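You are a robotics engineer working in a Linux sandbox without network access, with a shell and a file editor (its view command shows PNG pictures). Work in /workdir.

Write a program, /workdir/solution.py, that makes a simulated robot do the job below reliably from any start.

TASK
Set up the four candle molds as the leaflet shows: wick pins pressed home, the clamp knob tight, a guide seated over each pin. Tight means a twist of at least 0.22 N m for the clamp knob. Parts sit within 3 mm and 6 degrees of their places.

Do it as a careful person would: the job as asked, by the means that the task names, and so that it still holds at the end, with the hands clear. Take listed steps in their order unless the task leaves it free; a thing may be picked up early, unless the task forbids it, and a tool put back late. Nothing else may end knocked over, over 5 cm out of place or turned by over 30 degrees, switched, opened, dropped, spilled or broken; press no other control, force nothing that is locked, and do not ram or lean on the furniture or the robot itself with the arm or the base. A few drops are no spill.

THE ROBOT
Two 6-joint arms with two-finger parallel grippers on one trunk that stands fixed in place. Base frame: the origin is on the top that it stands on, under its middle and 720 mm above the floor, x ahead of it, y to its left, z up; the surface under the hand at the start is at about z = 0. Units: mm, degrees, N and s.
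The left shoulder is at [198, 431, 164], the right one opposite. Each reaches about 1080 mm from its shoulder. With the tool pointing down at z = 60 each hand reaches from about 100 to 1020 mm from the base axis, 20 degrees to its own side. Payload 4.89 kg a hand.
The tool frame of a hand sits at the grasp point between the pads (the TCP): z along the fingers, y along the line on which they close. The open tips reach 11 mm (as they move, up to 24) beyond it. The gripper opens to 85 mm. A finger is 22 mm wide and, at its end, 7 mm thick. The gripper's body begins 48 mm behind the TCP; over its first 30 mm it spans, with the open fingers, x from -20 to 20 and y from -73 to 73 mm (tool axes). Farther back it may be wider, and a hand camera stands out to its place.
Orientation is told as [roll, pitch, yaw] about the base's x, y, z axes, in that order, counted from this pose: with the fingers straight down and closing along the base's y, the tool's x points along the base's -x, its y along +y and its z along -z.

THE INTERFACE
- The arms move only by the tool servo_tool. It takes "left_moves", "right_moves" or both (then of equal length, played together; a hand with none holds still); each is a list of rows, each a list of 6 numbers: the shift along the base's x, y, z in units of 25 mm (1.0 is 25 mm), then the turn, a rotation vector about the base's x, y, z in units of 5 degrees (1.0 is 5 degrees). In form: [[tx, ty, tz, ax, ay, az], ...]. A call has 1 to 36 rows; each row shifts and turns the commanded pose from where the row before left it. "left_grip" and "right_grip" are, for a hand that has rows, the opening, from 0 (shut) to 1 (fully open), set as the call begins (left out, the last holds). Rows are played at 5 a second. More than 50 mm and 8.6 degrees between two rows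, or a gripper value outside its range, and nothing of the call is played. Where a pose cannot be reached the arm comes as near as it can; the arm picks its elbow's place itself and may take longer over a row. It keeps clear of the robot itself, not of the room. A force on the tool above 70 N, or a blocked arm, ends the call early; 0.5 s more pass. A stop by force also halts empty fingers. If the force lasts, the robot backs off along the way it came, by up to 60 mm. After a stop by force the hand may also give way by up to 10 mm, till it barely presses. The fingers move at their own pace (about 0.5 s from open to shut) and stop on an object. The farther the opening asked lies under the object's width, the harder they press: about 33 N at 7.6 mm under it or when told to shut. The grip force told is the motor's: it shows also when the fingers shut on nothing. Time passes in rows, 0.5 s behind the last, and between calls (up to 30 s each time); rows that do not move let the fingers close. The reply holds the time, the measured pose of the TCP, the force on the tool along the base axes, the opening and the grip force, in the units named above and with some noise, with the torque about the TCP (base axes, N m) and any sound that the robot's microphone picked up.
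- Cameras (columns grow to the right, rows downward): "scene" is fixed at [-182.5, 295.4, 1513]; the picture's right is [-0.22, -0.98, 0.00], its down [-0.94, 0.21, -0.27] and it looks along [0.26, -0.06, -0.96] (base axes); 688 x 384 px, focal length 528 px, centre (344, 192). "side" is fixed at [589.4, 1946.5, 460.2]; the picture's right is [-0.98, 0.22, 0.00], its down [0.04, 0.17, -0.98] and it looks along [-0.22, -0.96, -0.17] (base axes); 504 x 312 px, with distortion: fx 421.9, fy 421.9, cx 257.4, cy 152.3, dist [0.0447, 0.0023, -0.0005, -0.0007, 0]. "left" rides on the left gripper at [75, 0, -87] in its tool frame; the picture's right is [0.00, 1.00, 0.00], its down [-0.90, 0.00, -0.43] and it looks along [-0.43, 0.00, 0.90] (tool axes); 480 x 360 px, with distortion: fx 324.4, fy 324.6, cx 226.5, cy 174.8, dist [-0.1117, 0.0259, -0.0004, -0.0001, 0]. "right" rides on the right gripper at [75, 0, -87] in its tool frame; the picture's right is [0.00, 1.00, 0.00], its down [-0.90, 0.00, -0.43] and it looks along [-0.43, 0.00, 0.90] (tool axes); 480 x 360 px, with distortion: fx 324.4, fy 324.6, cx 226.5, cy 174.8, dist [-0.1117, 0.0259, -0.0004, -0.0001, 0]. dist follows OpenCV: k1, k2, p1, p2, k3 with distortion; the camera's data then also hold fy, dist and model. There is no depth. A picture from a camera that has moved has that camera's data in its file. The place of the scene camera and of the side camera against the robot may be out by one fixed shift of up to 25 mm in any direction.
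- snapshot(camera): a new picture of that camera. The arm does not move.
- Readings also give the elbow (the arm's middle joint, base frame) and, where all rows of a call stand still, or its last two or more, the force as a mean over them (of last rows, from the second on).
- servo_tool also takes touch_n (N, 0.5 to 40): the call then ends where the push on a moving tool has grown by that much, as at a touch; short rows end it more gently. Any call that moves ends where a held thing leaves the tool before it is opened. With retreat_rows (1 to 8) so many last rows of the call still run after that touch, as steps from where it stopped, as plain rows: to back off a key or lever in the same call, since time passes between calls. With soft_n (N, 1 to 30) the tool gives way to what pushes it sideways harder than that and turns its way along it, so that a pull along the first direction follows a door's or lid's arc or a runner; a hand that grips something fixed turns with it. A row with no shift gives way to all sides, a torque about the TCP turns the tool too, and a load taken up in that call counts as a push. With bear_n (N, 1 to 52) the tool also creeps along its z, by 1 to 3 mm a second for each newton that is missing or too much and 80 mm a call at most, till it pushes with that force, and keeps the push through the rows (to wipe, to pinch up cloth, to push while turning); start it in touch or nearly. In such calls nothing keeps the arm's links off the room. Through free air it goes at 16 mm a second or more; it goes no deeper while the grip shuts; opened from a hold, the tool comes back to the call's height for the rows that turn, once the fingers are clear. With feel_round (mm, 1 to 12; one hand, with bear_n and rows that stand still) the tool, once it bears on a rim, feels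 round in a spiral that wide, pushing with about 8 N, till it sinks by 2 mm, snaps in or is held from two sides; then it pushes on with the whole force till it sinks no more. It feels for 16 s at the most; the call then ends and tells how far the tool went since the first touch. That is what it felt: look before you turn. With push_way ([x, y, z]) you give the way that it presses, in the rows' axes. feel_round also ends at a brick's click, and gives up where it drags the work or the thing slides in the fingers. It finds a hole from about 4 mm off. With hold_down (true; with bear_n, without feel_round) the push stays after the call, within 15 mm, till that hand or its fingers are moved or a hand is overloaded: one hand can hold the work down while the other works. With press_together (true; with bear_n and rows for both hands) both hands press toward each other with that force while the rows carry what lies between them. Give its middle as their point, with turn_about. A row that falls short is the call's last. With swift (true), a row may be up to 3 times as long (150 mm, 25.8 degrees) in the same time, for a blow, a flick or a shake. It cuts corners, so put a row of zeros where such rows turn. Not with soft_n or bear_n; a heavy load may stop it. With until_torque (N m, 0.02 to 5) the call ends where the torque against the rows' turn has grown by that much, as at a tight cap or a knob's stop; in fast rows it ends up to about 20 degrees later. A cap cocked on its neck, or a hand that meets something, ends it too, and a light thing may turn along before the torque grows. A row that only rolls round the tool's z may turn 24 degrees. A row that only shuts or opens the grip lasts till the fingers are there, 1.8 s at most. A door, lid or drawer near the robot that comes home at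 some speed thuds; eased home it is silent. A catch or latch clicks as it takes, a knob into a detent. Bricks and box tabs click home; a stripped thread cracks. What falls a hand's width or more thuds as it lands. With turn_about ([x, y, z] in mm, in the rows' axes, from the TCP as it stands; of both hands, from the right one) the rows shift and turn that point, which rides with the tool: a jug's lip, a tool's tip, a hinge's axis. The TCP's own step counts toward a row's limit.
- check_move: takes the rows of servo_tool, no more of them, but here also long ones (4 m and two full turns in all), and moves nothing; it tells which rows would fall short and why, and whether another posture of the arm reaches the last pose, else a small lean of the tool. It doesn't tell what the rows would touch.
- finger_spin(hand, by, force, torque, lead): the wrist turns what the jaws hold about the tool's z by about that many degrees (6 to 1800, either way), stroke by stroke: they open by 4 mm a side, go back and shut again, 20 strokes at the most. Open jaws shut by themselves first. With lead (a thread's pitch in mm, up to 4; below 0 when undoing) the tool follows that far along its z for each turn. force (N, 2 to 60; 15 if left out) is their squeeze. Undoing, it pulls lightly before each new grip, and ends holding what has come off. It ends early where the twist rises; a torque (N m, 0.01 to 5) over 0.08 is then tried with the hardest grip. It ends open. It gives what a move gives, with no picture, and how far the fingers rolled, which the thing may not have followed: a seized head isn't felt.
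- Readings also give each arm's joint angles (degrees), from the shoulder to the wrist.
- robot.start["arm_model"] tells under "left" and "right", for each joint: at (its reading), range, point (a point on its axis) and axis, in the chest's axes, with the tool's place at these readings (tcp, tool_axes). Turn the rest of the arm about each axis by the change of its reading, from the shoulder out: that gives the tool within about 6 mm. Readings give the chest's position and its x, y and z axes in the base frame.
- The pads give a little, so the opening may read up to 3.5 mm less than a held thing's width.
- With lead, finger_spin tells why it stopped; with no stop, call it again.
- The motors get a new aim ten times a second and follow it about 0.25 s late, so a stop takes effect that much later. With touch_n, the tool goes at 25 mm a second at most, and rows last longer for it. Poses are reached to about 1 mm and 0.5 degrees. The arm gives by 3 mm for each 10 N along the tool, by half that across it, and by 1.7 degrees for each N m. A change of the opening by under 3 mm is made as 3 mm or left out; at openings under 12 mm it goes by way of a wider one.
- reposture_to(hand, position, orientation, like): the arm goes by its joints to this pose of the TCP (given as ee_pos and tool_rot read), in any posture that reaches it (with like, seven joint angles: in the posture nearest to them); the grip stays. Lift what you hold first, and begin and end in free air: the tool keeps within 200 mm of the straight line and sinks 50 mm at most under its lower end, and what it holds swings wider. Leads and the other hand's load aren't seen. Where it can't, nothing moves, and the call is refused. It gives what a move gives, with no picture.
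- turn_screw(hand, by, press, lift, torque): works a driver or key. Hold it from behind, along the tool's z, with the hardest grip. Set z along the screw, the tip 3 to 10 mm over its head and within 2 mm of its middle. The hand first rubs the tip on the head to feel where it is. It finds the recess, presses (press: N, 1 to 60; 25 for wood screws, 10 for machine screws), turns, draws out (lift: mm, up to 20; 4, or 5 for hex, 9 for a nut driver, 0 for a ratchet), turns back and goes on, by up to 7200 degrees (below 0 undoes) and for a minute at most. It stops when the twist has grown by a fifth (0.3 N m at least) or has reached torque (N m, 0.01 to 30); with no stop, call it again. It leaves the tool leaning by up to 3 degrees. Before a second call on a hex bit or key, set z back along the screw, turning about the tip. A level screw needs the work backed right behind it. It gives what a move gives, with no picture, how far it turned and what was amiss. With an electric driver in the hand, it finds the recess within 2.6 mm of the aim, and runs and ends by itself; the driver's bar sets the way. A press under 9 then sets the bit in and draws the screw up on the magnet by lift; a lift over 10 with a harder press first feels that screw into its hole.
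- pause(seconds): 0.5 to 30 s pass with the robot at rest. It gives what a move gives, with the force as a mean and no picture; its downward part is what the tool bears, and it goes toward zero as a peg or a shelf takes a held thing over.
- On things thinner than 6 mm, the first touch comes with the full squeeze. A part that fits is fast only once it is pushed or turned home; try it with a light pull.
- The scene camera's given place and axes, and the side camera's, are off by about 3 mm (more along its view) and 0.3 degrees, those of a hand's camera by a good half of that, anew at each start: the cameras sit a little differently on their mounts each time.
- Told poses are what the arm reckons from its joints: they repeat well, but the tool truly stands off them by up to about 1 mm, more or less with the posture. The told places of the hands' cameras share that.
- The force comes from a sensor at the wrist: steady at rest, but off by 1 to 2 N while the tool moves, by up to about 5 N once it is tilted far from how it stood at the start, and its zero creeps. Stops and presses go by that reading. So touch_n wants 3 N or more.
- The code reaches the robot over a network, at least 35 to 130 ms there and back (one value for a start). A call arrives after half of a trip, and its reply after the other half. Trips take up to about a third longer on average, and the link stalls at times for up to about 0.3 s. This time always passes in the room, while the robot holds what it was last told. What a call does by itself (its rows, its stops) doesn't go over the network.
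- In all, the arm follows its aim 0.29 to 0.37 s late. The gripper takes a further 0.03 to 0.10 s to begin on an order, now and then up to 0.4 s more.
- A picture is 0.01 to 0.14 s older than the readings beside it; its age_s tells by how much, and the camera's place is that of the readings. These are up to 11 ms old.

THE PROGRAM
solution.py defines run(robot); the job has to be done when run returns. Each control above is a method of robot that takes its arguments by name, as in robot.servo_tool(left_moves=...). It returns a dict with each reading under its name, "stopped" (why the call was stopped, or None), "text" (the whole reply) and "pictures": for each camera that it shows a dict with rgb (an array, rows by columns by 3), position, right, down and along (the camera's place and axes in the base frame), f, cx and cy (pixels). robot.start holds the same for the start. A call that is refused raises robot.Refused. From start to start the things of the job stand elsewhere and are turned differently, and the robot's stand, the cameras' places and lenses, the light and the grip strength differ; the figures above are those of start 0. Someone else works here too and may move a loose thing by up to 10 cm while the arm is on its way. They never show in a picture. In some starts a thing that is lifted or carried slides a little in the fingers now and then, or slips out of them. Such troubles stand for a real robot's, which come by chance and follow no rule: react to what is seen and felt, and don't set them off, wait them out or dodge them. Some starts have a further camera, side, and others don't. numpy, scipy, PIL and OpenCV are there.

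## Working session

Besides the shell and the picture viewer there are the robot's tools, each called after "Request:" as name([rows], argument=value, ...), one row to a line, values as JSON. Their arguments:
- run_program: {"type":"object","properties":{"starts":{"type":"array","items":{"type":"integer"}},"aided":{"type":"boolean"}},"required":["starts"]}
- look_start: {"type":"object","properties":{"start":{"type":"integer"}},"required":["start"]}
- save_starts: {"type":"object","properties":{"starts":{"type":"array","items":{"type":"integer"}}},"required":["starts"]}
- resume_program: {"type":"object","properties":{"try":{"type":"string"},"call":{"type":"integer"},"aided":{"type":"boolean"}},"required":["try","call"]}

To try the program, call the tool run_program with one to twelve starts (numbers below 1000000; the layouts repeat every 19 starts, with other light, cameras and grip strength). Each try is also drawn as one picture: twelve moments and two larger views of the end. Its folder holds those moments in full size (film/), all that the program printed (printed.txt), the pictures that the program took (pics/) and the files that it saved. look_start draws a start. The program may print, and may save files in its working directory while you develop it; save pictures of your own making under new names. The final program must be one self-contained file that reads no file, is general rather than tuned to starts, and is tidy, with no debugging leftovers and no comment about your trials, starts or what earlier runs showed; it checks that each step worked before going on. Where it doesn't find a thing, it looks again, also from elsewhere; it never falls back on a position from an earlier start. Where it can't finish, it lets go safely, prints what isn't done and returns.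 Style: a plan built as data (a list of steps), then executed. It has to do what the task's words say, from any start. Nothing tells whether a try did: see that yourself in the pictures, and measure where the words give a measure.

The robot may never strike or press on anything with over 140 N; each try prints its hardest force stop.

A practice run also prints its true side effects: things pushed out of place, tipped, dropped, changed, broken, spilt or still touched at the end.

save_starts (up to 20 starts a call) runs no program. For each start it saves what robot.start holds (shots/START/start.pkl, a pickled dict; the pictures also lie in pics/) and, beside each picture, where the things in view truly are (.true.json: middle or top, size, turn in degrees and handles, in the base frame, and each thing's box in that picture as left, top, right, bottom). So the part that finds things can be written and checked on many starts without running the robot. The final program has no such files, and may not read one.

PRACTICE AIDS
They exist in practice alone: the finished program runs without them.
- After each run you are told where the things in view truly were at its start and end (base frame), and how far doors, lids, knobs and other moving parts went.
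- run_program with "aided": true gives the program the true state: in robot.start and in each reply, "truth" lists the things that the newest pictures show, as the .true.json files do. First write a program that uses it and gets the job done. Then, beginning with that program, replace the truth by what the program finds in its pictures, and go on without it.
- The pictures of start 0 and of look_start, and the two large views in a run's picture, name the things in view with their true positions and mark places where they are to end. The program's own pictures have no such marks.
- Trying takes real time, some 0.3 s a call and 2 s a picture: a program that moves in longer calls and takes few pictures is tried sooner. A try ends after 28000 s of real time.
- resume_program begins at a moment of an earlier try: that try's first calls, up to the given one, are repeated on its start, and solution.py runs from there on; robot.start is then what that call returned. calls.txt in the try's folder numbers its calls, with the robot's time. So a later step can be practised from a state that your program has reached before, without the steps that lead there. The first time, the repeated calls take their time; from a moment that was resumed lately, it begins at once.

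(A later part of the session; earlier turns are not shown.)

```bash
cd /workdir; cat src/30_parts.py src/40_arms.py
```

```text
# ---------------------------------------------------------------------------
# The parts. Each one's frame lies in the middle of its underside.
# ---------------------------------------------------------------------------

POCKETS = [(42.0, 42.0), (-42.0, 42.0), (-42.0, -42.0), (42.0, -42.0)]
RACK_SLOTS = (-60.0, -20.0, 20.0, 60.0)
PIN_LENGTH, STUD_TOP = 115.0, 124.0


def lobe(index):
    angle = np.radians(np.linspace(-14, 14, 7))
    radius = 17.15 + 1.45 * np.cos(6 * angle)
    line = np.r_[np.c_[radius * np.cos(angle), radius * np.sin(angle)], [(0.0, 0.0)]]
    return apply(turn(z=60 * index), np.r_[np.c_[line, np.full(8, 13.0)], np.c_[line, np.full(8, 26.0)]])


BASE = Shape([Solid(brick((-85, 85), (-85, 85), (17.9, 18)), "slate"), Solid(brick((-85, 85), (-85, 85), (0, 17.9))),
              Solid(drum(4.5, 18, STUD_TOP))])
OPEN_POCKETS = [Shape([], [Rim(27.6, (x, y, 18), "dark")]) for x, y in POCKETS]
SEAL = Shape([Solid(drum(27, 0, 14), "red"), Solid(drum(21.3, 14, 23, 19.8), "red")])
TUBE = Shape([Solid(drum(24, 0, 74.9)), Solid(drum(27, 60, 65), "either")], [Rim(21.8, (0, 0, 75), "dark")])
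PLATE = Shape([Solid(brick((-75, 75), (-75, 75), (0, 5)), "dark"), Solid(drum(13, 5, 23))],
              [rim for x, y in POCKETS for rim in bore(25, x, y, 0.01, 5, "light")])
KNOB = Shape([Solid(lobe(index), "green") for index in range(6)] + [Solid(drum(15.9, 13, 26), "green")])
GUIDE = Shape([Solid(brick((-28, 28), (-6, 6), (7.5, 19)), "yellow"), Solid(drum(8, 7.5, 19), "yellow")],
              [Rim(2.3, (0, 0, 19.1), "dark")])
RACK = Shape([Solid(brick((-80, 80), (-25, 25), (0, 5)), "wood"), Solid(brick((-80, 80), (-15, 15), (5, 35)), "wood")])
LYING_TUBE = Shape([Solid(drum(24, 0, 74.9), "shaded"), Solid(drum(27, 60, 65), "shaded")])
PIN = Shape([Solid(drum(2, 0, PIN_LENGTH), "either")])


def finger_bodies(opening):
    """Convex bodies in the tool frame that cover the fingers as the hand's camera sees them."""
    tip, inner, knuckle = tip_depth(opening), opening / 2, 44 + 0.18 * opening
    pad = brick((-11, 11.5), (inner, inner + 8), (tip - 38, tip))
    heel = np.r_[brick((-11, 12), (inner + 4, inner + 11), (tip - 9,)),
                 brick((-14, 14.5), (inner, inner + 15), (tip - 38,))]
    links = np.r_[brick((-18, 19), (inner - 1, inner + 20), (tip - 38,)),
                  brick((-18, 19), (min(inner, 12) - 1, knuckle + 14), (-75,))]
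    return [body * (1, side, 1) for body in (pad, heel, links) for side in (-1, 1)]


@dataclass(frozen=True)
class Hold:
    """A way to take a part: the pads close on its axis at a height, and the tips reach a depth beyond."""
    width: float
    squeeze: float          # the opening asked for
    height: float
    depth: float
    yaws: tuple             # of the tool, against the part
    leans: tuple = (0,)

    @property
    def opening(self):
        return min(FULL_OPENING, self.width + 24)

    @property
    def release(self):
        return self.width + 14

    def grasp(self, yaw, lean):
        """The tool's pose in the part's frame."""
        return tool_at(0, 0, self.height, yaw, lean) @ shift(z=self.depth - tip_depth(self.width))


@dataclass(frozen=True)
class Mark:
    """A patch of a material that shows from above at a height: a rounded rectangle, perhaps with holes."""
    material: str
    height: float
    half: tuple
    radius: float = 0.0
    holes: tuple = ()       # (x, y, radius) each

    def zones(self, points):
        """Which of these level points lie on the patch, and which in a band around it."""
        out = np.abs(points) - self.half
        depth = length(np.maximum(out, 0)) + np.minimum(out.max(-1), 0) - self.radius
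        inside = depth <= 0
        for x, y, radius in self.holes:
            inside &= length(points - (x, y)) > radius
        return inside, abs(depth - 6) < 3.5


@dataclass(frozen=True, eq=False)
class Rest:
    """A way in which a part lies on the table."""
    shape: Shape
    marks: tuple
    period: float = 0.0     # the turn about the vertical after which it looks the same; 0 if it is round
    holds: tuple = ()
    attitude: np.ndarray = field(default_factory=lambda: np.eye(4))
    lookalikes: tuple = ()  # turns about the vertical that only a fit of the shape tells apart


@dataclass(frozen=True, eq=False)
class Kind:
    name: str
    count: int
    boxes: tuple            # the room it takes: (xs, ys, zs, radius) each
    rests: tuple            # the first is the upright one, and its first hold is the one for fitting

    @property
    def upright(self):
        return self.rests[0]

    def rest_at(self, pose):
        return max(self.rests, key=lambda rest: rest.attitude[2, :3] @ pose[2, :3])

    @property
    def height(self):
        return max(zs[1] for _, _, zs, _ in self.boxes)

    def blocks(self, pose):
        return [block(pose, *box) for box in self.boxes]

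    def spheres(self, pose):
        """Small spheres that fill it, at this pose."""
        points = []
        for xs, ys, zs, radius in self.boxes:
            spans = np.array([xs, ys, zs], float) + np.outer((radius, radius, 0), (-1, 1))
            grid = brick(*(np.linspace(low, high, 2 + int((high - low) / 20)) for low, high in spans))
            if radius:
                grid[:, :2] *= np.minimum(1, radius / np.maximum(length(grid[:, :2]), 1e-6))[:, None]
            points.append(grid)
        points = apply(pose, np.vstack(points))
        return np.c_[points, np.zeros(len(points))]


def round_box(radius, low, high):
    return (0, 0), (0, 0), (low, high), radius


def square_box(x, y, low, high):
    return (-x, x), (-y, y), (low, high), 0


ANY_YAW, BOSS_FLATS, HALF_TURNS = tuple(range(0, 360, 15)), tuple(np.arange(0, 360, 22.5)), (0, 180)
POCKET_HOLES = tuple((x, y, 27) for x, y in POCKETS)
KNOB_FLATS, LEANS, SLANTS = tuple(range(0, 360, 60)), (15, 30, 45, 60, 72), (45, -45, 55, -55, 65, -65, 72, -72, 35, -35)

base = Kind("mold base", 1, (square_box(85, 85, 0, 18), round_box(4.5, 18, STUD_TOP)), (
    Rest(BASE, (Mark("slate", 18, (84, 84), 0, POCKET_HOLES),), 90),))
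rack = Kind("pin rack", 1, (square_box(80, 25, 0, 5), square_box(80, 15, 5, 35)), (
    Rest(RACK, (Mark("wood", 20, (80, 22)),), 180),))
seal = Kind("rubber seal", 4, (round_box(27, 0, 14), round_box(21.3, 14, 23)), (
    Rest(SEAL, (Mark("red", 14, (0, 0), 26),), 0, (Hold(53, 43, 14, 6, ANY_YAW), Hold(53, 43, 14, 5, ANY_YAW, LEANS))),))
pin = Kind("wick pin", 4, (round_box(2, 0, PIN_LENGTH),), (
    Rest(PIN, (), 0, (Hold(4, 0, 69, 24.4, ANY_YAW),)),))
tube = Kind("mold tube", 4, (round_box(24, 0, 75), round_box(27, 60, 65)), (
    Rest(TUBE, (Mark("hollow", 75, (0, 0), 20), Mark("metal", 71, (0, 0), 27, ((0, 0, 21),))), 0,
         (Hold(54, 42, 62.5, 12, ANY_YAW), Hold(54, 42, 62.5, 14, ANY_YAW, LEANS))),
    Rest(LYING_TUBE, (Mark("metal", 30, (36, 23)),), 360, (Hold(48, 36, 35, 10, HALF_TURNS, SLANTS),),
         shift(-37.5, 0, 24) @ turn(y=87.2), (180,))))
plate = Kind("clamp plate", 1, (square_box(75, 75, 0, 5), round_box(13, 5, 23)), (
    Rest(PLATE, (Mark("black", 5, (74, 74), 0, POCKET_HOLES),), 90,
         (Hold(24, 0, 15, 7.5, BOSS_FLATS), Hold(24, 0, 21, 5, BOSS_FLATS, LEANS[:3]))),))
knob = Kind("clamp knob", 1, (round_box(18.6, 13, 26), round_box(11, 0, 13)), (
    Rest(KNOB, (Mark("green", 21, (0, 0), 17),), 60,
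         (Hold(34, 20, 20, 10, KNOB_FLATS), Hold(34, 20, 20, 8, KNOB_FLATS, LEANS)), lookalikes=(20, -20)),))
guide = Kind("pin guide", 4, (square_box(28, 8, 0, 19),), (
    Rest(GUIDE, (Mark("yellow", 14, (27, 6.5)),), 180,
         (Hold(56, 46, 13, 7, (90, 270)), Hold(56, 46, 16, 6, (90, 270), LEANS), Hold(16, 5, 13, 7, HALF_TURNS),
          Hold(16, 5, 16, 5, HALF_TURNS, LEANS))),))
KINDS = (base, rack, plate, seal, tube, knob, guide, pin)


@dataclass(eq=False)
class Thing:
    kind: Kind
    state: str = "lost"         # lost, loose, held or fitted
    carrier: "Thing" = None     # the thing that it sits in and moves with
    relative: np.ndarray = None
    site: int = None            # the pocket that it is fitted in or over
    moved: bool = False         # whether it has been put down in the open already

    @property
    def pose(self):
        """Where it is or, if it is lost, where it was last; None if it was never seen."""
        return self.relative if self.carrier is None else self.carrier.pose @ self.relative

    @property
    def rest(self):
        return self.kind.rest_at(self.pose)

    def put(self, state, pose, carrier=None, site=None):
        self.state, self.carrier, self.site = state, carrier, site
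        self.relative = pose if carrier is None else inverse(carrier.pose) @ pose
# ---------------------------------------------------------------------------
# Moving one arm, and finding ways for it that keep clear of everything.
# ---------------------------------------------------------------------------

MAST = [post(np.eye(4), 48, 0, 60), block(np.eye(4), (-90, 65), (-25, 25), (70, 108)),
        block(shift(z=100) @ turn(y=-15), (-36, 36), (-36, 36), (0, 1000))]
CRUISE_FLOOR = 150.0        # nothing of a travelling hand or its load hangs lower
HUBS = (560, 420), (430, 520), (650, 520), (340, 460)   # reaches and heights of the wrist for detours
SELF_GAP = 41.0             # the arm keeps this far from its own column and upper arm


class Trouble(Exception):
    """A step did not go as it should."""


class Arm:
    def __init__(self, robot, name):
        self.robot, self.name = robot, name
        first_axis = robot.start["arm_model"][name]["point"][0]
        self.kinematics = Kinematics(np.add(first_axis, robot.start["chest position"]))
        self.note(robot.start)
        self.aim = self.pose
        self.tint = table_tint(robot.start["pictures"][name])
        self.mount = np.eye(4)      # the correction of its camera's told place
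        self.calibrated = False
        self.held = None            # the thing in its fingers
        self.hold = None            # the way in which it has taken that thing
        self.grip = np.eye(4)       # that thing's pose in the tool frame

    def note(self, reply):
        def reading(key):
            return np.array(reply[f"{self.name}_{key}"], float)
        self.pose = shift(*reading("ee_pos"))
        self.pose[:3, :3] = Rotation.from_euler("xyz", reading("tool_rot"), degrees=True).as_matrix()
        self.pose = self.pose @ TOOL_DOWN
        self.opening = float(reading("grip_width"))
        self.force = reading("mean force" if f"{self.name}_mean force" in reply else "ft_force")
        self.moment = reading("moment")
        self.reply = reply

    def play(self, poses, opening=None, **options):
        """Sends the hand through the poses; returns why it was stopped, or None."""
        poses = list(poses)
        if opening is not None:
            options[f"{self.name}_grip"] = float(np.clip(opening / FULL_OPENING, 0.0, 1.0))
        for first in range(0, len(poses), 36):
            stretch = [self.aim] + poses[first:first + 36]
            rows = [np.r_[(place_of(end) - place_of(start)) / 25, rotation_between(start, end) / 5].round(5).tolist()
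                    for start, end in zip(stretch, stretch[1:])]
            self.note(self.robot.servo_tool(**{f"{self.name}_moves": rows}, **options))
            self.aim = self.pose if self.reply["stopped"] else stretch[-1]
            if self.reply["stopped"]: log("   stop", self.name, self.reply["stopped"][:90], self.opening, desc(self.pose @ TOOL_DOWN), self.force, self.reply["clock"])  #dev
            if "hear" in self.reply["text"] or "sound" in self.reply["text"]: log("   SOUND", [l for l in self.reply["text"].splitlines() if "hear" in l or "sound" in l], self.reply["clock"])  #dev
            self.check_load()
            if self.reply["stopped"]:
                return self.reply["stopped"]
        return None

    def check_load(self):
        """Fingers that have closed to the opening asked for are empty."""
        if self.held and self.opening < self.hold.squeeze + 1.0:
            thing, self.held = self.held, None
            thing.put("lost", self.pose @ self.grip)
            raise Trouble(f"the {thing.kind.name} has left the {self.name} hand")

    def feel_to(self, pose, force, step=5.0):
        """Goes straight toward a pose until the hand meets a force; returns whether it did."""
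        return bool(self.play(along(straight(self.aim, pose), step, 4)[1:], touch_n=force))

    def settle(self, pose):
        """Takes out what the hand stands off a pose that it has been sent to, in free air."""
        for _ in range(3):
            off = place_of(pose) - place_of(self.pose)
            if length(off[:2]) < 0.6 and abs(off[2]) < 0.8 and length(rotation_between(self.pose, pose)) < 0.45:
                break
            self.aim = self.pose
            self.play([*along(straight(self.pose, pose), 10, 4)[1:], pose])
        self.aim = pose

    def stay(self, rows=2, opening=None, **options):
        return self.play([self.aim] * rows, opening, **options)

    def follow(self, legs, opening=None):
        """Runs along legs through free air, easing to a halt after each."""
        step, swing = (30.0, 6.0) if self.held else (42.0, 7.5)
        poses = []
        for leg in legs:
            stretch = along(leg, step, swing, eased=True)
            poses += [*stretch[1:], stretch[-1]]
        stopped = self.play(poses + poses[-1:], opening)
        if stopped:
            raise Trouble(f"the {self.name} arm was stopped: {stopped}")

    def spheres(self, poses, opening, load=None):
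        """Groups of spheres on the arm at tool poses; None if it can't take them all."""
        poses = np.reshape(poses, (-1, 4, 4))
        postures = self.kinematics.postures(poses)
        groups = self.kinematics.links(postures)
        if groups is None or (np.abs(np.diff(postures[:, 5])) > 180).any():
            return None
        groups["hand"] = carried(poses, hand_spheres(opening))
        groups["load"] = carried(poses, np.zeros((0, 4)) if load is None else load)
        return groups

    def body(self, pose):
        """All the spheres of the arm and its load at one pose."""
        postures = self.kinematics.postures(pose)
        parts = [*(self.kinematics.links(postures, checked=False)).values(),
                 carried(pose[None], hand_spheres(self.opening))]
        return np.concatenate(parts + ([carried(pose[None], self.load())] if self.held else []), 1)

    def column(self):
        """The spheres of the part of it that never moves."""
        return beads(self.kinematics.shoulder - 130 * UP, self.kinematics.shoulder + 15 * UP, 62, 5)[None]

    def load(self):
        return self.held.kind.spheres(self.grip) if self.held else None


class ImaginedArm(Arm):
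    """A copy of an arm that moves in thought only."""

    def __init__(self, arm):
        vars(self).update(vars(arm))

    def play(self, poses, opening=None, **options):
        self.pose = self.aim = list(poses)[-1]
        self.opening = self.opening if opening is None else opening


class Space:
    """What one arm has to keep clear of, with its fingers at an opening and a load in them."""

    def __init__(self, arm, blocks, other, opening, load):
        self.arm, self.blocks, self.other, self.opening, self.load = arm, blocks, other, opening, load

    def room(self, poses, near=False):
        """The room to spare at these poses. Near its work, the hand may come close and the load may touch."""
        groups = self.arm.spheres(poses, self.opening, self.load)
        if groups is None:
            return -np.inf
        hand, load = groups["hand"], groups["load"]
        front = np.concatenate([hand, groups["wrist"]], 1)
        limbs = np.concatenate([groups["upper arm"], groups["forearm"], groups["wrist"]], 1)
        trunk = np.concatenate([groups["column"], groups["upper arm"]], 1)
        tests = [lambda: 10 * (hand[..., 2] - hand[..., 3]).min(),
                 lambda: gap_to_blocks(hand, self.blocks) - (2 if near else 14),
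                 lambda: gap_to_blocks(limbs, self.blocks) - 8,
                 lambda: gap_to_blocks(np.concatenate([hand, limbs], 1), MAST) - 6,
                 lambda: gap_between(front, trunk) - SELF_GAP,
                 lambda: gap_between(groups["forearm"], groups["column"]) - SELF_GAP,
                 lambda: gap_between(np.concatenate([hand, load, limbs], 1), self.other) - SELF_GAP]
        if load.size:
            tests += [lambda: gap_between(load, trunk) - 8,
                      lambda: gap_to_blocks(load, MAST + ([] if near else self.blocks)) - (0 if near else 16)]
        least = np.inf
        for test in tests:
            least = min(least, test())
            if least < 0:
                break
        return least

    def passable(self, leg, near=False):
        poses = along(leg, 10.0 if near else 16.0, 5.0)
        return all(self.room(poses[::stride], near) >= 0 for stride in ((6, 1) if len(poses) > 18 else (1,)))

    def swing(self, start, end):
        """The leg on which the arm's posture changes evenly."""
        first, last = self.arm.kinematics.postures(np.array([start, end]))
        return lambda shares: self.arm.kinematics.poses(first + np.outer(shares, last - first))

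    def exits(self, pose):
        """Ways from a pose up to cruising height, each as its corner poses."""
        lowest = min((group[..., 2] - group[..., 3]).min() for group in
                     (carried(pose[None], spheres) for spheres in (hand_spheres(self.opening), self.load)
                      if spheres is not None))
        outward = (place_of(pose) - self.arm.kinematics.shoulder) * (1, 1, 0)
        back = -pose[:3, 2] / max(-pose[2, 2], 0.3)
        for extra in (0, 130, 250):
            rise = CRUISE_FLOOR + extra - lowest
            if rise < 3:
                yield [pose]
                continue
            yield [pose, shift(z=rise) @ pose]
            for clear in (60, 100):
                if clear < rise:
                    middle = shift(*clear * back) @ pose
                    yield [pose, middle, shift(*outward * 90 / length(outward) + (rise - clear) * UP) @ middle]

    def open_exits(self, pose, most=3):
        ways = (way for way in self.exits(pose)
                if self.room(way[-1], near=len(way) == 1) >= 0
                and all(self.passable(straight(a, b), near=True) for a, b in zip(way, way[1:])))
        return list(itertools.islice(ways, most))

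    def hubs(self, pose, most=4):
        """Upright poses high over the table to which the arm can swing from this one."""
        heading, *_, twist = self.arm.kinematics.postures(pose)[0]
        hubs = self.arm.kinematics.poses(np.array([(heading + aside, reach, height, 0, 0, twist)
                                                   for aside in (0, -25, 25, -50, 50) for reach, height in HUBS]))
        return list(itertools.islice((hub for hub in hubs if self.passable(self.swing(pose, hub))), most))

    def way(self, start, end):
        """Legs from one pose to another; None if no clear ones are found."""
        if apart(start, end) < 40 and length(rotation_between(start, end)) < 20:
            if self.passable(straight(start, end), near=True):
                return [straight(start, end)]
        ends = self.open_exits(start) or [next(self.exits(start))], self.open_exits(end)
        for by_hubs in (False, True):
            outs, backs = ([(way, [hub]) for way in ways for hub in self.hubs(way[-1])][:6] if by_hubs
                           else [(way, []) for way in ways] for ways in ends)
            for first, last in sorted(itertools.product(range(len(outs)), range(len(backs))), key=sum):
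                (out, out_hub), (back, back_hub) = outs[first], backs[last]
                stations = [out[-1], *out_hub, *back_hub, back[-1]]
                swings = [self.swing(a, b) for a, b in zip(stations, stations[1:])]
                if self.passable(swings[len(out_hub)]):
                    return ([straight(a, b) for a, b in zip(out, out[1:])] + swings
                            + [straight(a, b) for a, b in zip(back[::-1], back[-2::-1])])
        return None
```

```bash
cd /workdir; cat src/50_finding.py src/60_bench.py src/65_search.py
```

```text
# ---------------------------------------------------------------------------
# Finding parts: the pictures are laid flat on the table and searched for each
# part's marks; where these show, the part's shape is fitted.
# ---------------------------------------------------------------------------

TABLE = (-90.0, 630.0), (-820.0, 820.0)     # the spans in x and y that are searched
PITCH = 2.5
LEAFLET_HALF, LEAFLET_LENGTH, LEAFLET_LEAN = 210.0, 303.0, 27.7
LEAFLET = Shape([Solid(brick((0, 1), (-LEAFLET_HALF, LEAFLET_HALF), (0, LEAFLET_LENGTH)), "paper")])


def evidence(views, material, points):
    """From 1 where the points show the material to -1 where they show another; 0 where they are hidden."""
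    total, weights = np.zeros((2, *points.shape[:2]), np.float32)
    for view in views:
        local = view.local(points)
        pixels = view.lens(local)
        steepness = np.maximum(view.eye[2] - points[..., 2], 0) / length(local)
        weight = view.shows(pixels) * (local[..., 2] > 0) * (steepness ** 10 + 0.002)
        total += weight * (2 * view.read(view.material(material), pixels).clip(0, 1) - 1)
        weights += weight
    return total / (weights + 1e-6)


def plane(pose, xs, ys):
    """A grid of points in a pose's own x and y."""
    return apply(pose, np.stack(np.meshgrid(xs, ys, [0.0], indexing="ij"), -1)[:, :, 0])


def marked_places(rest, views, region, level):
    """The places (score, pose) in a region at which the marks show, the plainest first."""
    xs, ys = (np.arange(low, high, PITCH) for low, high in region)
    maps = [evidence(views, mark.material, plane(shift(z=level + mark.height), xs, ys)) for mark in rest.marks]
    size = max(length(np.array(mark.half)) + mark.radius for mark in rest.marks)
    span = np.arange(-int(size / PITCH) - 4, int(size / PITCH) + 5) * PITCH
    yaws = np.arange(0, rest.period or 1, min(15, 400 / size))
    scores = np.zeros((len(yaws), len(xs), len(ys)), np.float32)
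    for score, yaw in zip(scores, yaws):
        for mark, shown in zip(rest.marks, maps):
            inside, band = mark.zones(plane(turn(z=-yaw), span, span)[..., :2])
            for layer, kernel in ((shown, inside / inside.sum()), (np.maximum(shown, 0), band / -band.sum())):
                score += cv2.filter2D(layer, -1, kernel, borderType=cv2.BORDER_CONSTANT) / len(maps)
    best, places = scores.max(0), []
    while best.max() >= 0.22 and len(places) < 25:
        i, j = np.unravel_index(best.argmax(), best.shape)
        place = shift(xs[i], ys[j], level) @ turn(z=yaws[scores[:, i, j].argmax()])
        if evidence(views, "table", apply(shift(xs[i], ys[j]), circle(size + 12, 0))[None]).clip(0, 1).mean() > 0.25:
            places.append((float(best[i, j]), place))
        best[np.hypot(*np.meshgrid(xs - xs[i], ys - ys[j], indexing="ij")) < max(25, 0.9 * size)] = -1
    return places


def share_in_view(shape, pose, view):
    corners = np.vstack(shape.bodies(pose))
    return (view.shows(view.pixels(corners)) & (view.local(corners)[:, 2] > 0)).mean()


def refit(shape, rest, pose, views, slack):
    """Fits a part that rests on something level to the picture that shows it best."""
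    view = max(views, key=lambda view: share_in_view(shape, pose, view) ** 4 / length(view.eye - place_of(pose)))
    reach = max(3.0, slack * view.focal[0] / length(view.eye - place_of(pose)))
    place = pose @ inverse(rest.attitude)
    fits = [fit_shape(shape, place @ turn(z=yaw) @ rest.attitude, [view],
                      (slack, slack, 0, 0, 0, slack if rest.period else 0),
                      (reach, max(3.0, reach / 2), 3, 2, 2), pivot=shift(*place_of(place)))
            for yaw in (0, *rest.lookalikes)]
    if rest.period == 360: log("   ends", [round(fit.match, 2) for fit in fits], level=2)  #dev
    return max(fits, key=lambda fit: fit.match)


def sightings(kind, views, region, level=0.0):
    """The poses at which parts of a kind lie in a region, the surest first."""
    found = []
    for rest in kind.rests:
        for score, place in marked_places(rest, views, region, level) if rest.marks else ():
            fit = refit(rest.shape, rest, place @ rest.attitude, views, 5.0)
            log("   sighting", kind.name, kind.rests.index(rest), round(score, 2), desc(place), round(fit.match, 2), round(fit.seen, 2), level=2)  #dev
            if fit.good(0.4, 0.5) and score + fit.match > 1.05:
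                found.append((score + fit.match, fit.pose, place))
    poses, places = [], []
    for _, pose, place in sorted(found, key=lambda entry: -entry[0]):
        if all(apart(place, other) > 30 for other in places):
            poses.append(pose)
            places.append(place)
    return poses


def leaflet_pose(views):
    """Where the leaflet's lower edge stands, facing the robot at the back of the table; None if it isn't seen."""
    xs, ys = np.arange(400.0, 740.0, 4.0), np.arange(-700.0, 700.0, 4.0)
    paper, best, pose = evidence(views, "paper", plane(shift(z=3), xs, ys)), 0.45, None
    for yaw in range(-20, 21, 2):
        x, y, _ = np.moveaxis(plane(turn(z=-yaw), np.arange(-112, 113, 4), np.arange(-240, 241, 4)), 2, 0)
        sheet = (abs(x - 10) < 10) & (abs(y) < LEAFLET_HALF)
        around = (abs(x) < 20) & (abs(y) < LEAFLET_HALF + 24) & ~sheet
        scores = sum(cv2.filter2D(layer, -1, kernel, borderType=cv2.BORDER_CONSTANT)
                     for layer, kernel in ((paper, sheet / sheet.sum()), (paper.clip(0, 1), around / -around.sum())))
        if scores.max() > best:
            i, j = np.unravel_index(scores.argmax(), scores.shape)
            best, pose = scores.max(), shift(xs[i], ys[j]) @ turn(z=yaw) @ turn(y=LEAFLET_LEAN)
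    if pose is None:
        return None
    fit = fit_shape(LEAFLET, pose, views, (5, 10, 0, 0, 0, 2), (10, 6, 3, 3))
    corners = apply(fit.pose, brick((0,), (-LEAFLET_HALF, LEAFLET_HALF), (10,)))
    log("   leaflet", desc(pose), desc(fit.pose), round(best, 2), round(fit.match, 2))  #dev
    return fit.pose if sum(view.shows(view.pixels(corners), 10) for view in views).all() else None


def table_end(views):
    """How far to the right the pictures show the table to reach."""
    ys = np.arange(-400.0, -1000.0, -5.0)
    shown = (evidence(views, "table", plane(np.eye(4), np.arange(200.0, 620.0, 5.0), ys)) > 0.3).mean(0) > 0.3
    return ys[np.argmin(np.r_[shown[1:], False])]
# ---------------------------------------------------------------------------
# The bench: what is known of it, and the two arms' travel over it.
# ---------------------------------------------------------------------------

# Postures (heading, reach, height) in which an arm waits while the other works.
PARKING = [(-110, 400, 460), (-70, 380, 460), (-150, 400, 460), (-40, 400, 460), (-20, 380, 480), (-5, 380, 480),
           (-10, 600, 480), (-10, 330, 600), (15, 600, 500)]
# The back of the table, where other things stand, and the wall behind it.
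BACK = [block(np.eye(4), (640, 900), (-2000, 2000), (0, 135)), block(np.eye(4), (790, 900), (-2000, 2000), (0, 1500))]
BALL = np.r_[circle(0.7, -0.7, corners=8), circle(1, 0, corners=8), circle(0.7, 0.7, corners=8), [UP, -UP]]


class NoWay(Trouble):
    """An arm can't get to a pose."""


class Bench:
    def __init__(self, robot):
        self.robot = robot
        self.arms = [Arm(robot, "left"), Arm(robot, "right")]
        self.things = [Thing(kind) for kind in KINDS for _ in range(kind.count)]
        self.base, self.rack = self.of(base)[0], self.of(rack)[0]
        self.leaflet = None
        self.views = []         # the pictures of the last search
        self.tight = self.reviewed = False
        body = self.arms[1].body(self.arms[1].pose)[0]
        self.side = min(-590.0, (body[:, 1] - body[:, 3]).min() - 20)   # the room is known to be free as far as this y

    def other(self, arm):
        return self.arms[arm is self.arms[0]]

    def of(self, kind, *states):
        return [thing for thing in self.things if thing.kind is kind and (thing.state in states or not states)]

    def lost(self):
        return [thing for thing in self.things if thing.state == "lost"]

    def standing(self):
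        return [thing for thing in self.things if thing.state in ("loose", "fitted")]

    def fitted(self, kind, site):
        return next((thing for thing in self.of(kind, "fitted") if thing.site == site), None)

    def imagined(self, *members):
        """A copy of the bench on which to try things out in thought, and the copies of these arms or things."""
        twins = {thing: copy.copy(thing) for thing in self.things} | {arm: ImaginedArm(arm) for arm in self.arms}
        bench = copy.copy(self)
        bench.things, bench.arms = [twins[thing] for thing in self.things], [twins[arm] for arm in self.arms]
        bench.base, bench.rack = twins[self.base], twins[self.rack]
        for thing in bench.things:
            thing.carrier = twins.get(thing.carrier)
        for arm in bench.arms:
            arm.held = twins.get(arm.held)
        return bench, *(twins[member] for member in members)

    def without(self, thing):
        """The bench as it would be with one thing gone."""
        bench, thing = self.imagined(thing)
        bench.things.remove(thing)
        return bench

    def shape_of(self, thing):
        """A thing's shape together with all that sits in it."""
        shape = thing.rest.shape
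        for other in self.standing():
            if other.carrier is thing:
                shape += other.rest.shape.hiding().moved(other.relative) if other.kind is pin \
                    else other.rest.shape.moved(other.relative)
        if thing is self.base:
            shape = sum((rim for site, rim in enumerate(OPEN_POCKETS) if not self.fitted(seal, site)), shape)
        return shape

    def blocks(self, ignore=()):
        if self.leaflet is None:
            leaflet = block(shift(500) @ turn(y=LEAFLET_LEAN), (0, 30), (-2000, 2000), (0, LEAFLET_LENGTH))
        else:
            leaflet = block(self.leaflet, (0, 30), (-LEAFLET_HALF - 2, LEAFLET_HALF + 2), (0, LEAFLET_LENGTH))
        return (BACK + [block(np.eye(4), (-900, 900), (-2000, self.side), (0, 1500)), leaflet]
                + [item for thing in self.standing() if thing not in ignore for item in thing.kind.blocks(thing.pose)])

    def space(self, arm, opening=None, ignore=(), other_at=None):
        """The room for an arm; unless the other's pose is given, that one is taken to make way."""
        other = self.other(arm)
        return Space(arm, self.blocks(ignore), other.column() if other_at is None else other.body(other_at),
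                     arm.opening if opening is None else opening, arm.load())

    def parkings(self, arm):
        """The poses in which this arm can wait clear of the room."""
        space = self.space(arm)
        poses = arm.kinematics.poses(np.array([(*posture, 0, 0, posture[0] / 3) for posture in PARKING], float))
        return (pose for pose in poses if space.room(pose) >= 0)

    def go(self, arm, pose, opening=None, then=()):
        """Brings the hand to a pose; the other arm first makes way for that and for the poses to follow."""
        other = self.other(arm)
        alone = self.space(arm, opening)
        if alone.room(pose, near=True) < 0 or alone.way(arm.aim, pose) is None:
            raise NoWay(f"the {arm.name} hand has no room where it is to go")
        for attempt in range(2):
            for parked in itertools.chain([other.aim], self.parkings(other)):
                space = self.space(arm, opening, other_at=parked)
                if Space(arm, [], space.other, space.opening, space.load).room([pose, *then], near=True) < 0:
                    continue
                legs = space.way(arm.aim, pose)
                aside = [] if parked is other.aim else legs and self.space(other, other_at=arm.aim).way(other.aim, parked)
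                if legs and aside is not None:
                    if aside:
                        other.follow(aside)
                    arm.follow(legs, opening)
                    arm.settle(pose)
                    return
            if attempt == 0:
                self.park(arm)
        raise NoWay(f"the {arm.name} arm finds no clear way")

    def can_go(self, arm, pose, then=(), opening=None):
        bench, arm = self.imagined(arm)
        try:
            bench.go(arm, pose, opening, then)
        except NoWay:
            return False
        return True

    def park(self, arm):
        space = self.space(arm, other_at=self.other(arm).aim)
        legs = next(filter(None, (space.way(arm.aim, pose) for pose in self.parkings(arm))), None)
        if legs:
            arm.follow(legs)

    def look(self, arm):
        """A picture from the hand's camera, without the robot."""
        picture = self.robot.snapshot(camera=arm.name)["pictures"][arm.name]
        view, other = View(picture, arm.tint, arm.mount), self.other(arm)
        links = arm.kinematics.links(arm.kinematics.postures(arm.pose), checked=False)
        spheres = np.r_[links["column"][0], links["upper arm"][0], other.body(other.pose)[0]]
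        spheres = spheres[(spheres[:, 2] > 130) & (spheres[:, 3] > 14) & (view.local(spheres[:, :3])[:, 2] > 0)]
        view.blind = (view.silhouette([apply(arm.pose, body) for body in finger_bodies(arm.opening)], 4)
                      | view.silhouette([sphere[:3] + sphere[3] * BALL for sphere in spheres])
                      | view.silhouette([item.corners for item in MAST[1:]]))
        view.arm = arm
        keep(self, arm, view, picture)  #dev
        return view
# ---------------------------------------------------------------------------
# Looking for what is lost, and checking on what is known.
# ---------------------------------------------------------------------------

# Where the hands' cameras look over the table from: (arm, x, y, z, the tool's yaw, its lean).
VIEWPOINTS = [(0, 400, 400, 520, 0, 25), (0, 330, 620, 420, 35, 45), (0, 300, 170, 480, 0, 42),
              (1, 400, -400, 520, 0, 25), (1, 300, -170, 480, 0, 42), (1, 300, 0, 470, 0, -12),
              (1, 230, -60, 450, -90, 10), (1, 420, -150, 420, 45, 45), (1, 300, -330, 480, -90, -10),
              (1, 330, -330, 480, -55, -5), (0, 230, 60, 450, 90, 10), (0, 420, 150, 420, -45, 45),
              (0, 290, 470, 480, 90, 0), (0, 300, 300, 470, 0, -12), (1, 300, -300, 470, 0, -12)]
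CAMERA_IN_TOOL = (75.0, 0.0, -87.0)


def seeing_from(x, y, z, yaw, lean):
    """The tool's pose that has its camera at this place."""
    return tool_at(x, y, z, yaw, lean) @ shift(*np.negative(CAMERA_IN_TOOL))


def nearest_arms(bench, thing):
    return sorted(bench.arms, key=lambda arm: apart(shift(*arm.kinematics.shoulder), thing.pose))


def viewpoints(bench):
    """Arms and poses to look from: over the last places of lost things, then over the whole table."""
    for thing in [thing for thing in bench.lost() if thing.pose is not None]:
        arm = min(nearest_arms(bench, thing), key=lambda arm: arm.held is not None)
        for yaw in sorted(range(0, 360, 90), key=lambda yaw: abs(wrap(yaw - yaw_of(arm.pose @ TOOL_DOWN)))):
            if thing.state == "lost":
                yield arm, seeing_from(*apply(shift(*place_of(thing.pose)[:2]) @ turn(z=yaw), (50, 0, 430)), yaw, 25)
    for index, *camera in VIEWPOINTS:
        yield bench.arms[index], seeing_from(*camera)


def unladen(view):
    """A view without what its own hand holds."""
    arm = view.arm
    return view.without(arm.held.rest.shape.mask(arm.pose @ arm.grip, view, 5)) if arm.held else view


def take_stock(bench, views, kinds):
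    """Brings the places of the loose and lost things of these kinds up to date with the pictures."""
    for kind in kinds:
        things = [thing for thing in bench.of(kind, "loose", "lost") if thing.carrier is None]
        if not things:
            continue
        covers = [] if bench.leaflet is None else [(LEAFLET, bench.leaflet)]
        if kind is not base and bench.base.state != "lost":
            covers.append((bench.shape_of(bench.base), bench.base.pose))
        open_views = views
        for shape, pose in covers:
            open_views = [view.without(shape.mask(pose, view)) for view in open_views]
        things = [thing for thing in things if thing.state == "lost"
                  or max(share_in_view(thing.rest.shape, thing.pose, view) for view in open_views) > 0.9]
        hidden = [thing for thing in bench.of(kind, "loose") if thing not in things]
        poses = [pose for pose in sightings(kind, open_views, TABLE)
                 if all(apart(pose, thing.pose) > 25 for thing in hidden)][:len(things)]
        for thing in things:
            thing.state = "lost"
        while poses:
            thing, index = min(itertools.product(things, range(len(poses))), key=lambda pair: (
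                1e4 if pair[0].pose is None else apart(pair[0].pose, poses[pair[1]])))
            pose = poses.pop(index)
            if thing.pose is not None and kind.rest_at(pose) is kind.upright:
                pose = aligned(pose, thing.pose, kind.upright.period)
            thing.put("loose", pose)
            things.remove(thing)
    if bench.rack.state == "loose":
        for thing, slot in zip(bench.of(pin), RACK_SLOTS):
            if thing.pose is None:
                thing.put("loose", bench.rack.pose @ shift(slot, 0, 5), bench.rack)


def all_found(bench):
    return bench.leaflet is not None and not bench.lost()


def search(bench):
    """Looks from one place after another until everything is found."""
    bench.views = []
    for arm, pose in viewpoints(bench):
        try:
            bench.go(arm, pose, None if arm.held else FULL_OPENING)
        except NoWay:
            continue
        bench.views.append(unladen(bench.look(arm)))
        bench.side = min(bench.side, table_end(bench.views) - 60)
        if bench.leaflet is None:
            bench.leaflet = leaflet_pose(bench.views)
        take_stock(bench, bench.views, [kind for kind in KINDS if bench.of(kind, "lost")])
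        if all_found(bench):
            take_stock(bench, bench.views, KINDS)
        log("  looked", arm.name, len(bench.views), "lost:", [thing.kind.name for thing in bench.lost()], bench.leaflet is None)  #dev
        if all_found(bench):
            return
    raise Trouble("not found: " + ", ".join([thing.kind.name for thing in bench.lost()] or ["leaflet"]))


def sight(bench, thing, view, slack, least=0.6):
    """Corrects a thing's pose from a picture; if it is not where it should be, it counts as lost."""
    view = unladen(view)
    for other in bench.standing():
        if other is not thing and other.carrier is None and other.kind.height >= thing.kind.height \
                and apart(other.pose, thing.pose) < 250:
            view = view.without(bench.shape_of(other).mask(other.pose, view))
    fit = refit(bench.shape_of(thing), thing.rest, thing.pose, [view], slack)
    log("  sight", thing.kind.name, desc(inverse(thing.pose) @ fit.pose), round(fit.match, 2), round(fit.seen, 2))  #dev
    if not fit.good(least, 0.1):
        thing.state = "lost"
        raise Trouble(f"the {thing.kind.name} is not where it was")
    thing.put(thing.state, fit.pose, thing.carrier, thing.site)


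def calibrate(bench, index):
    """Learns how a hand's camera sits on its mount by looking at the base from all round."""
    arm, views = bench.arms[index], []
    x, y = place_of(bench.base.pose)[:2]
    for yaw, height in zip(range(-180, 180, 72), (320, 175, 175, 320, 175)):
        pose = tool_at(x, y, height, yaw)
        views.append(pose)
    poses, views = sorted(views, key=lambda pose: arm.kinematics.postures(pose)[0, 5]), []
    for pose in poses:
        try:
            bench.go(arm, pose, FULL_OPENING)
        except NoWay:
            continue
        views.append(bench.look(arm))
    if len(views) < 3:
        raise Trouble(f"the {arm.name} camera can't be brought round the base")
    fit = fit_shape(bench.shape_of(bench.base), bench.base.pose, views, (10, 10, 0, 0, 0, 5), (12, 8, 4, 2, 2),
                    mount_slack=(3, 3, 3, 0.3, 0.3, 0.3))
    log("  mount", arm.name, len(views), desc(fit.mount), desc(fit.pose), round(fit.match, 2))  #dev
    if not fit.good(0.7):
        bench.base.state = "lost"
        raise Trouble("the mold base is not where it was")
    arm.mount, arm.calibrated = arm.mount @ fit.mount, True
    bench.base.put("loose", fit.pose)
    for view in bench.views:
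        if view.arm is arm:
            view.pose = view.pose @ fit.mount
    for thing in bench.standing():
        if thing.carrier is None and thing is not bench.base:
            fit = refit(thing.rest.shape, thing.rest, thing.pose, bench.views, 4.0)
            if fit.good(0.5):
                thing.put("loose", fit.pose)
```

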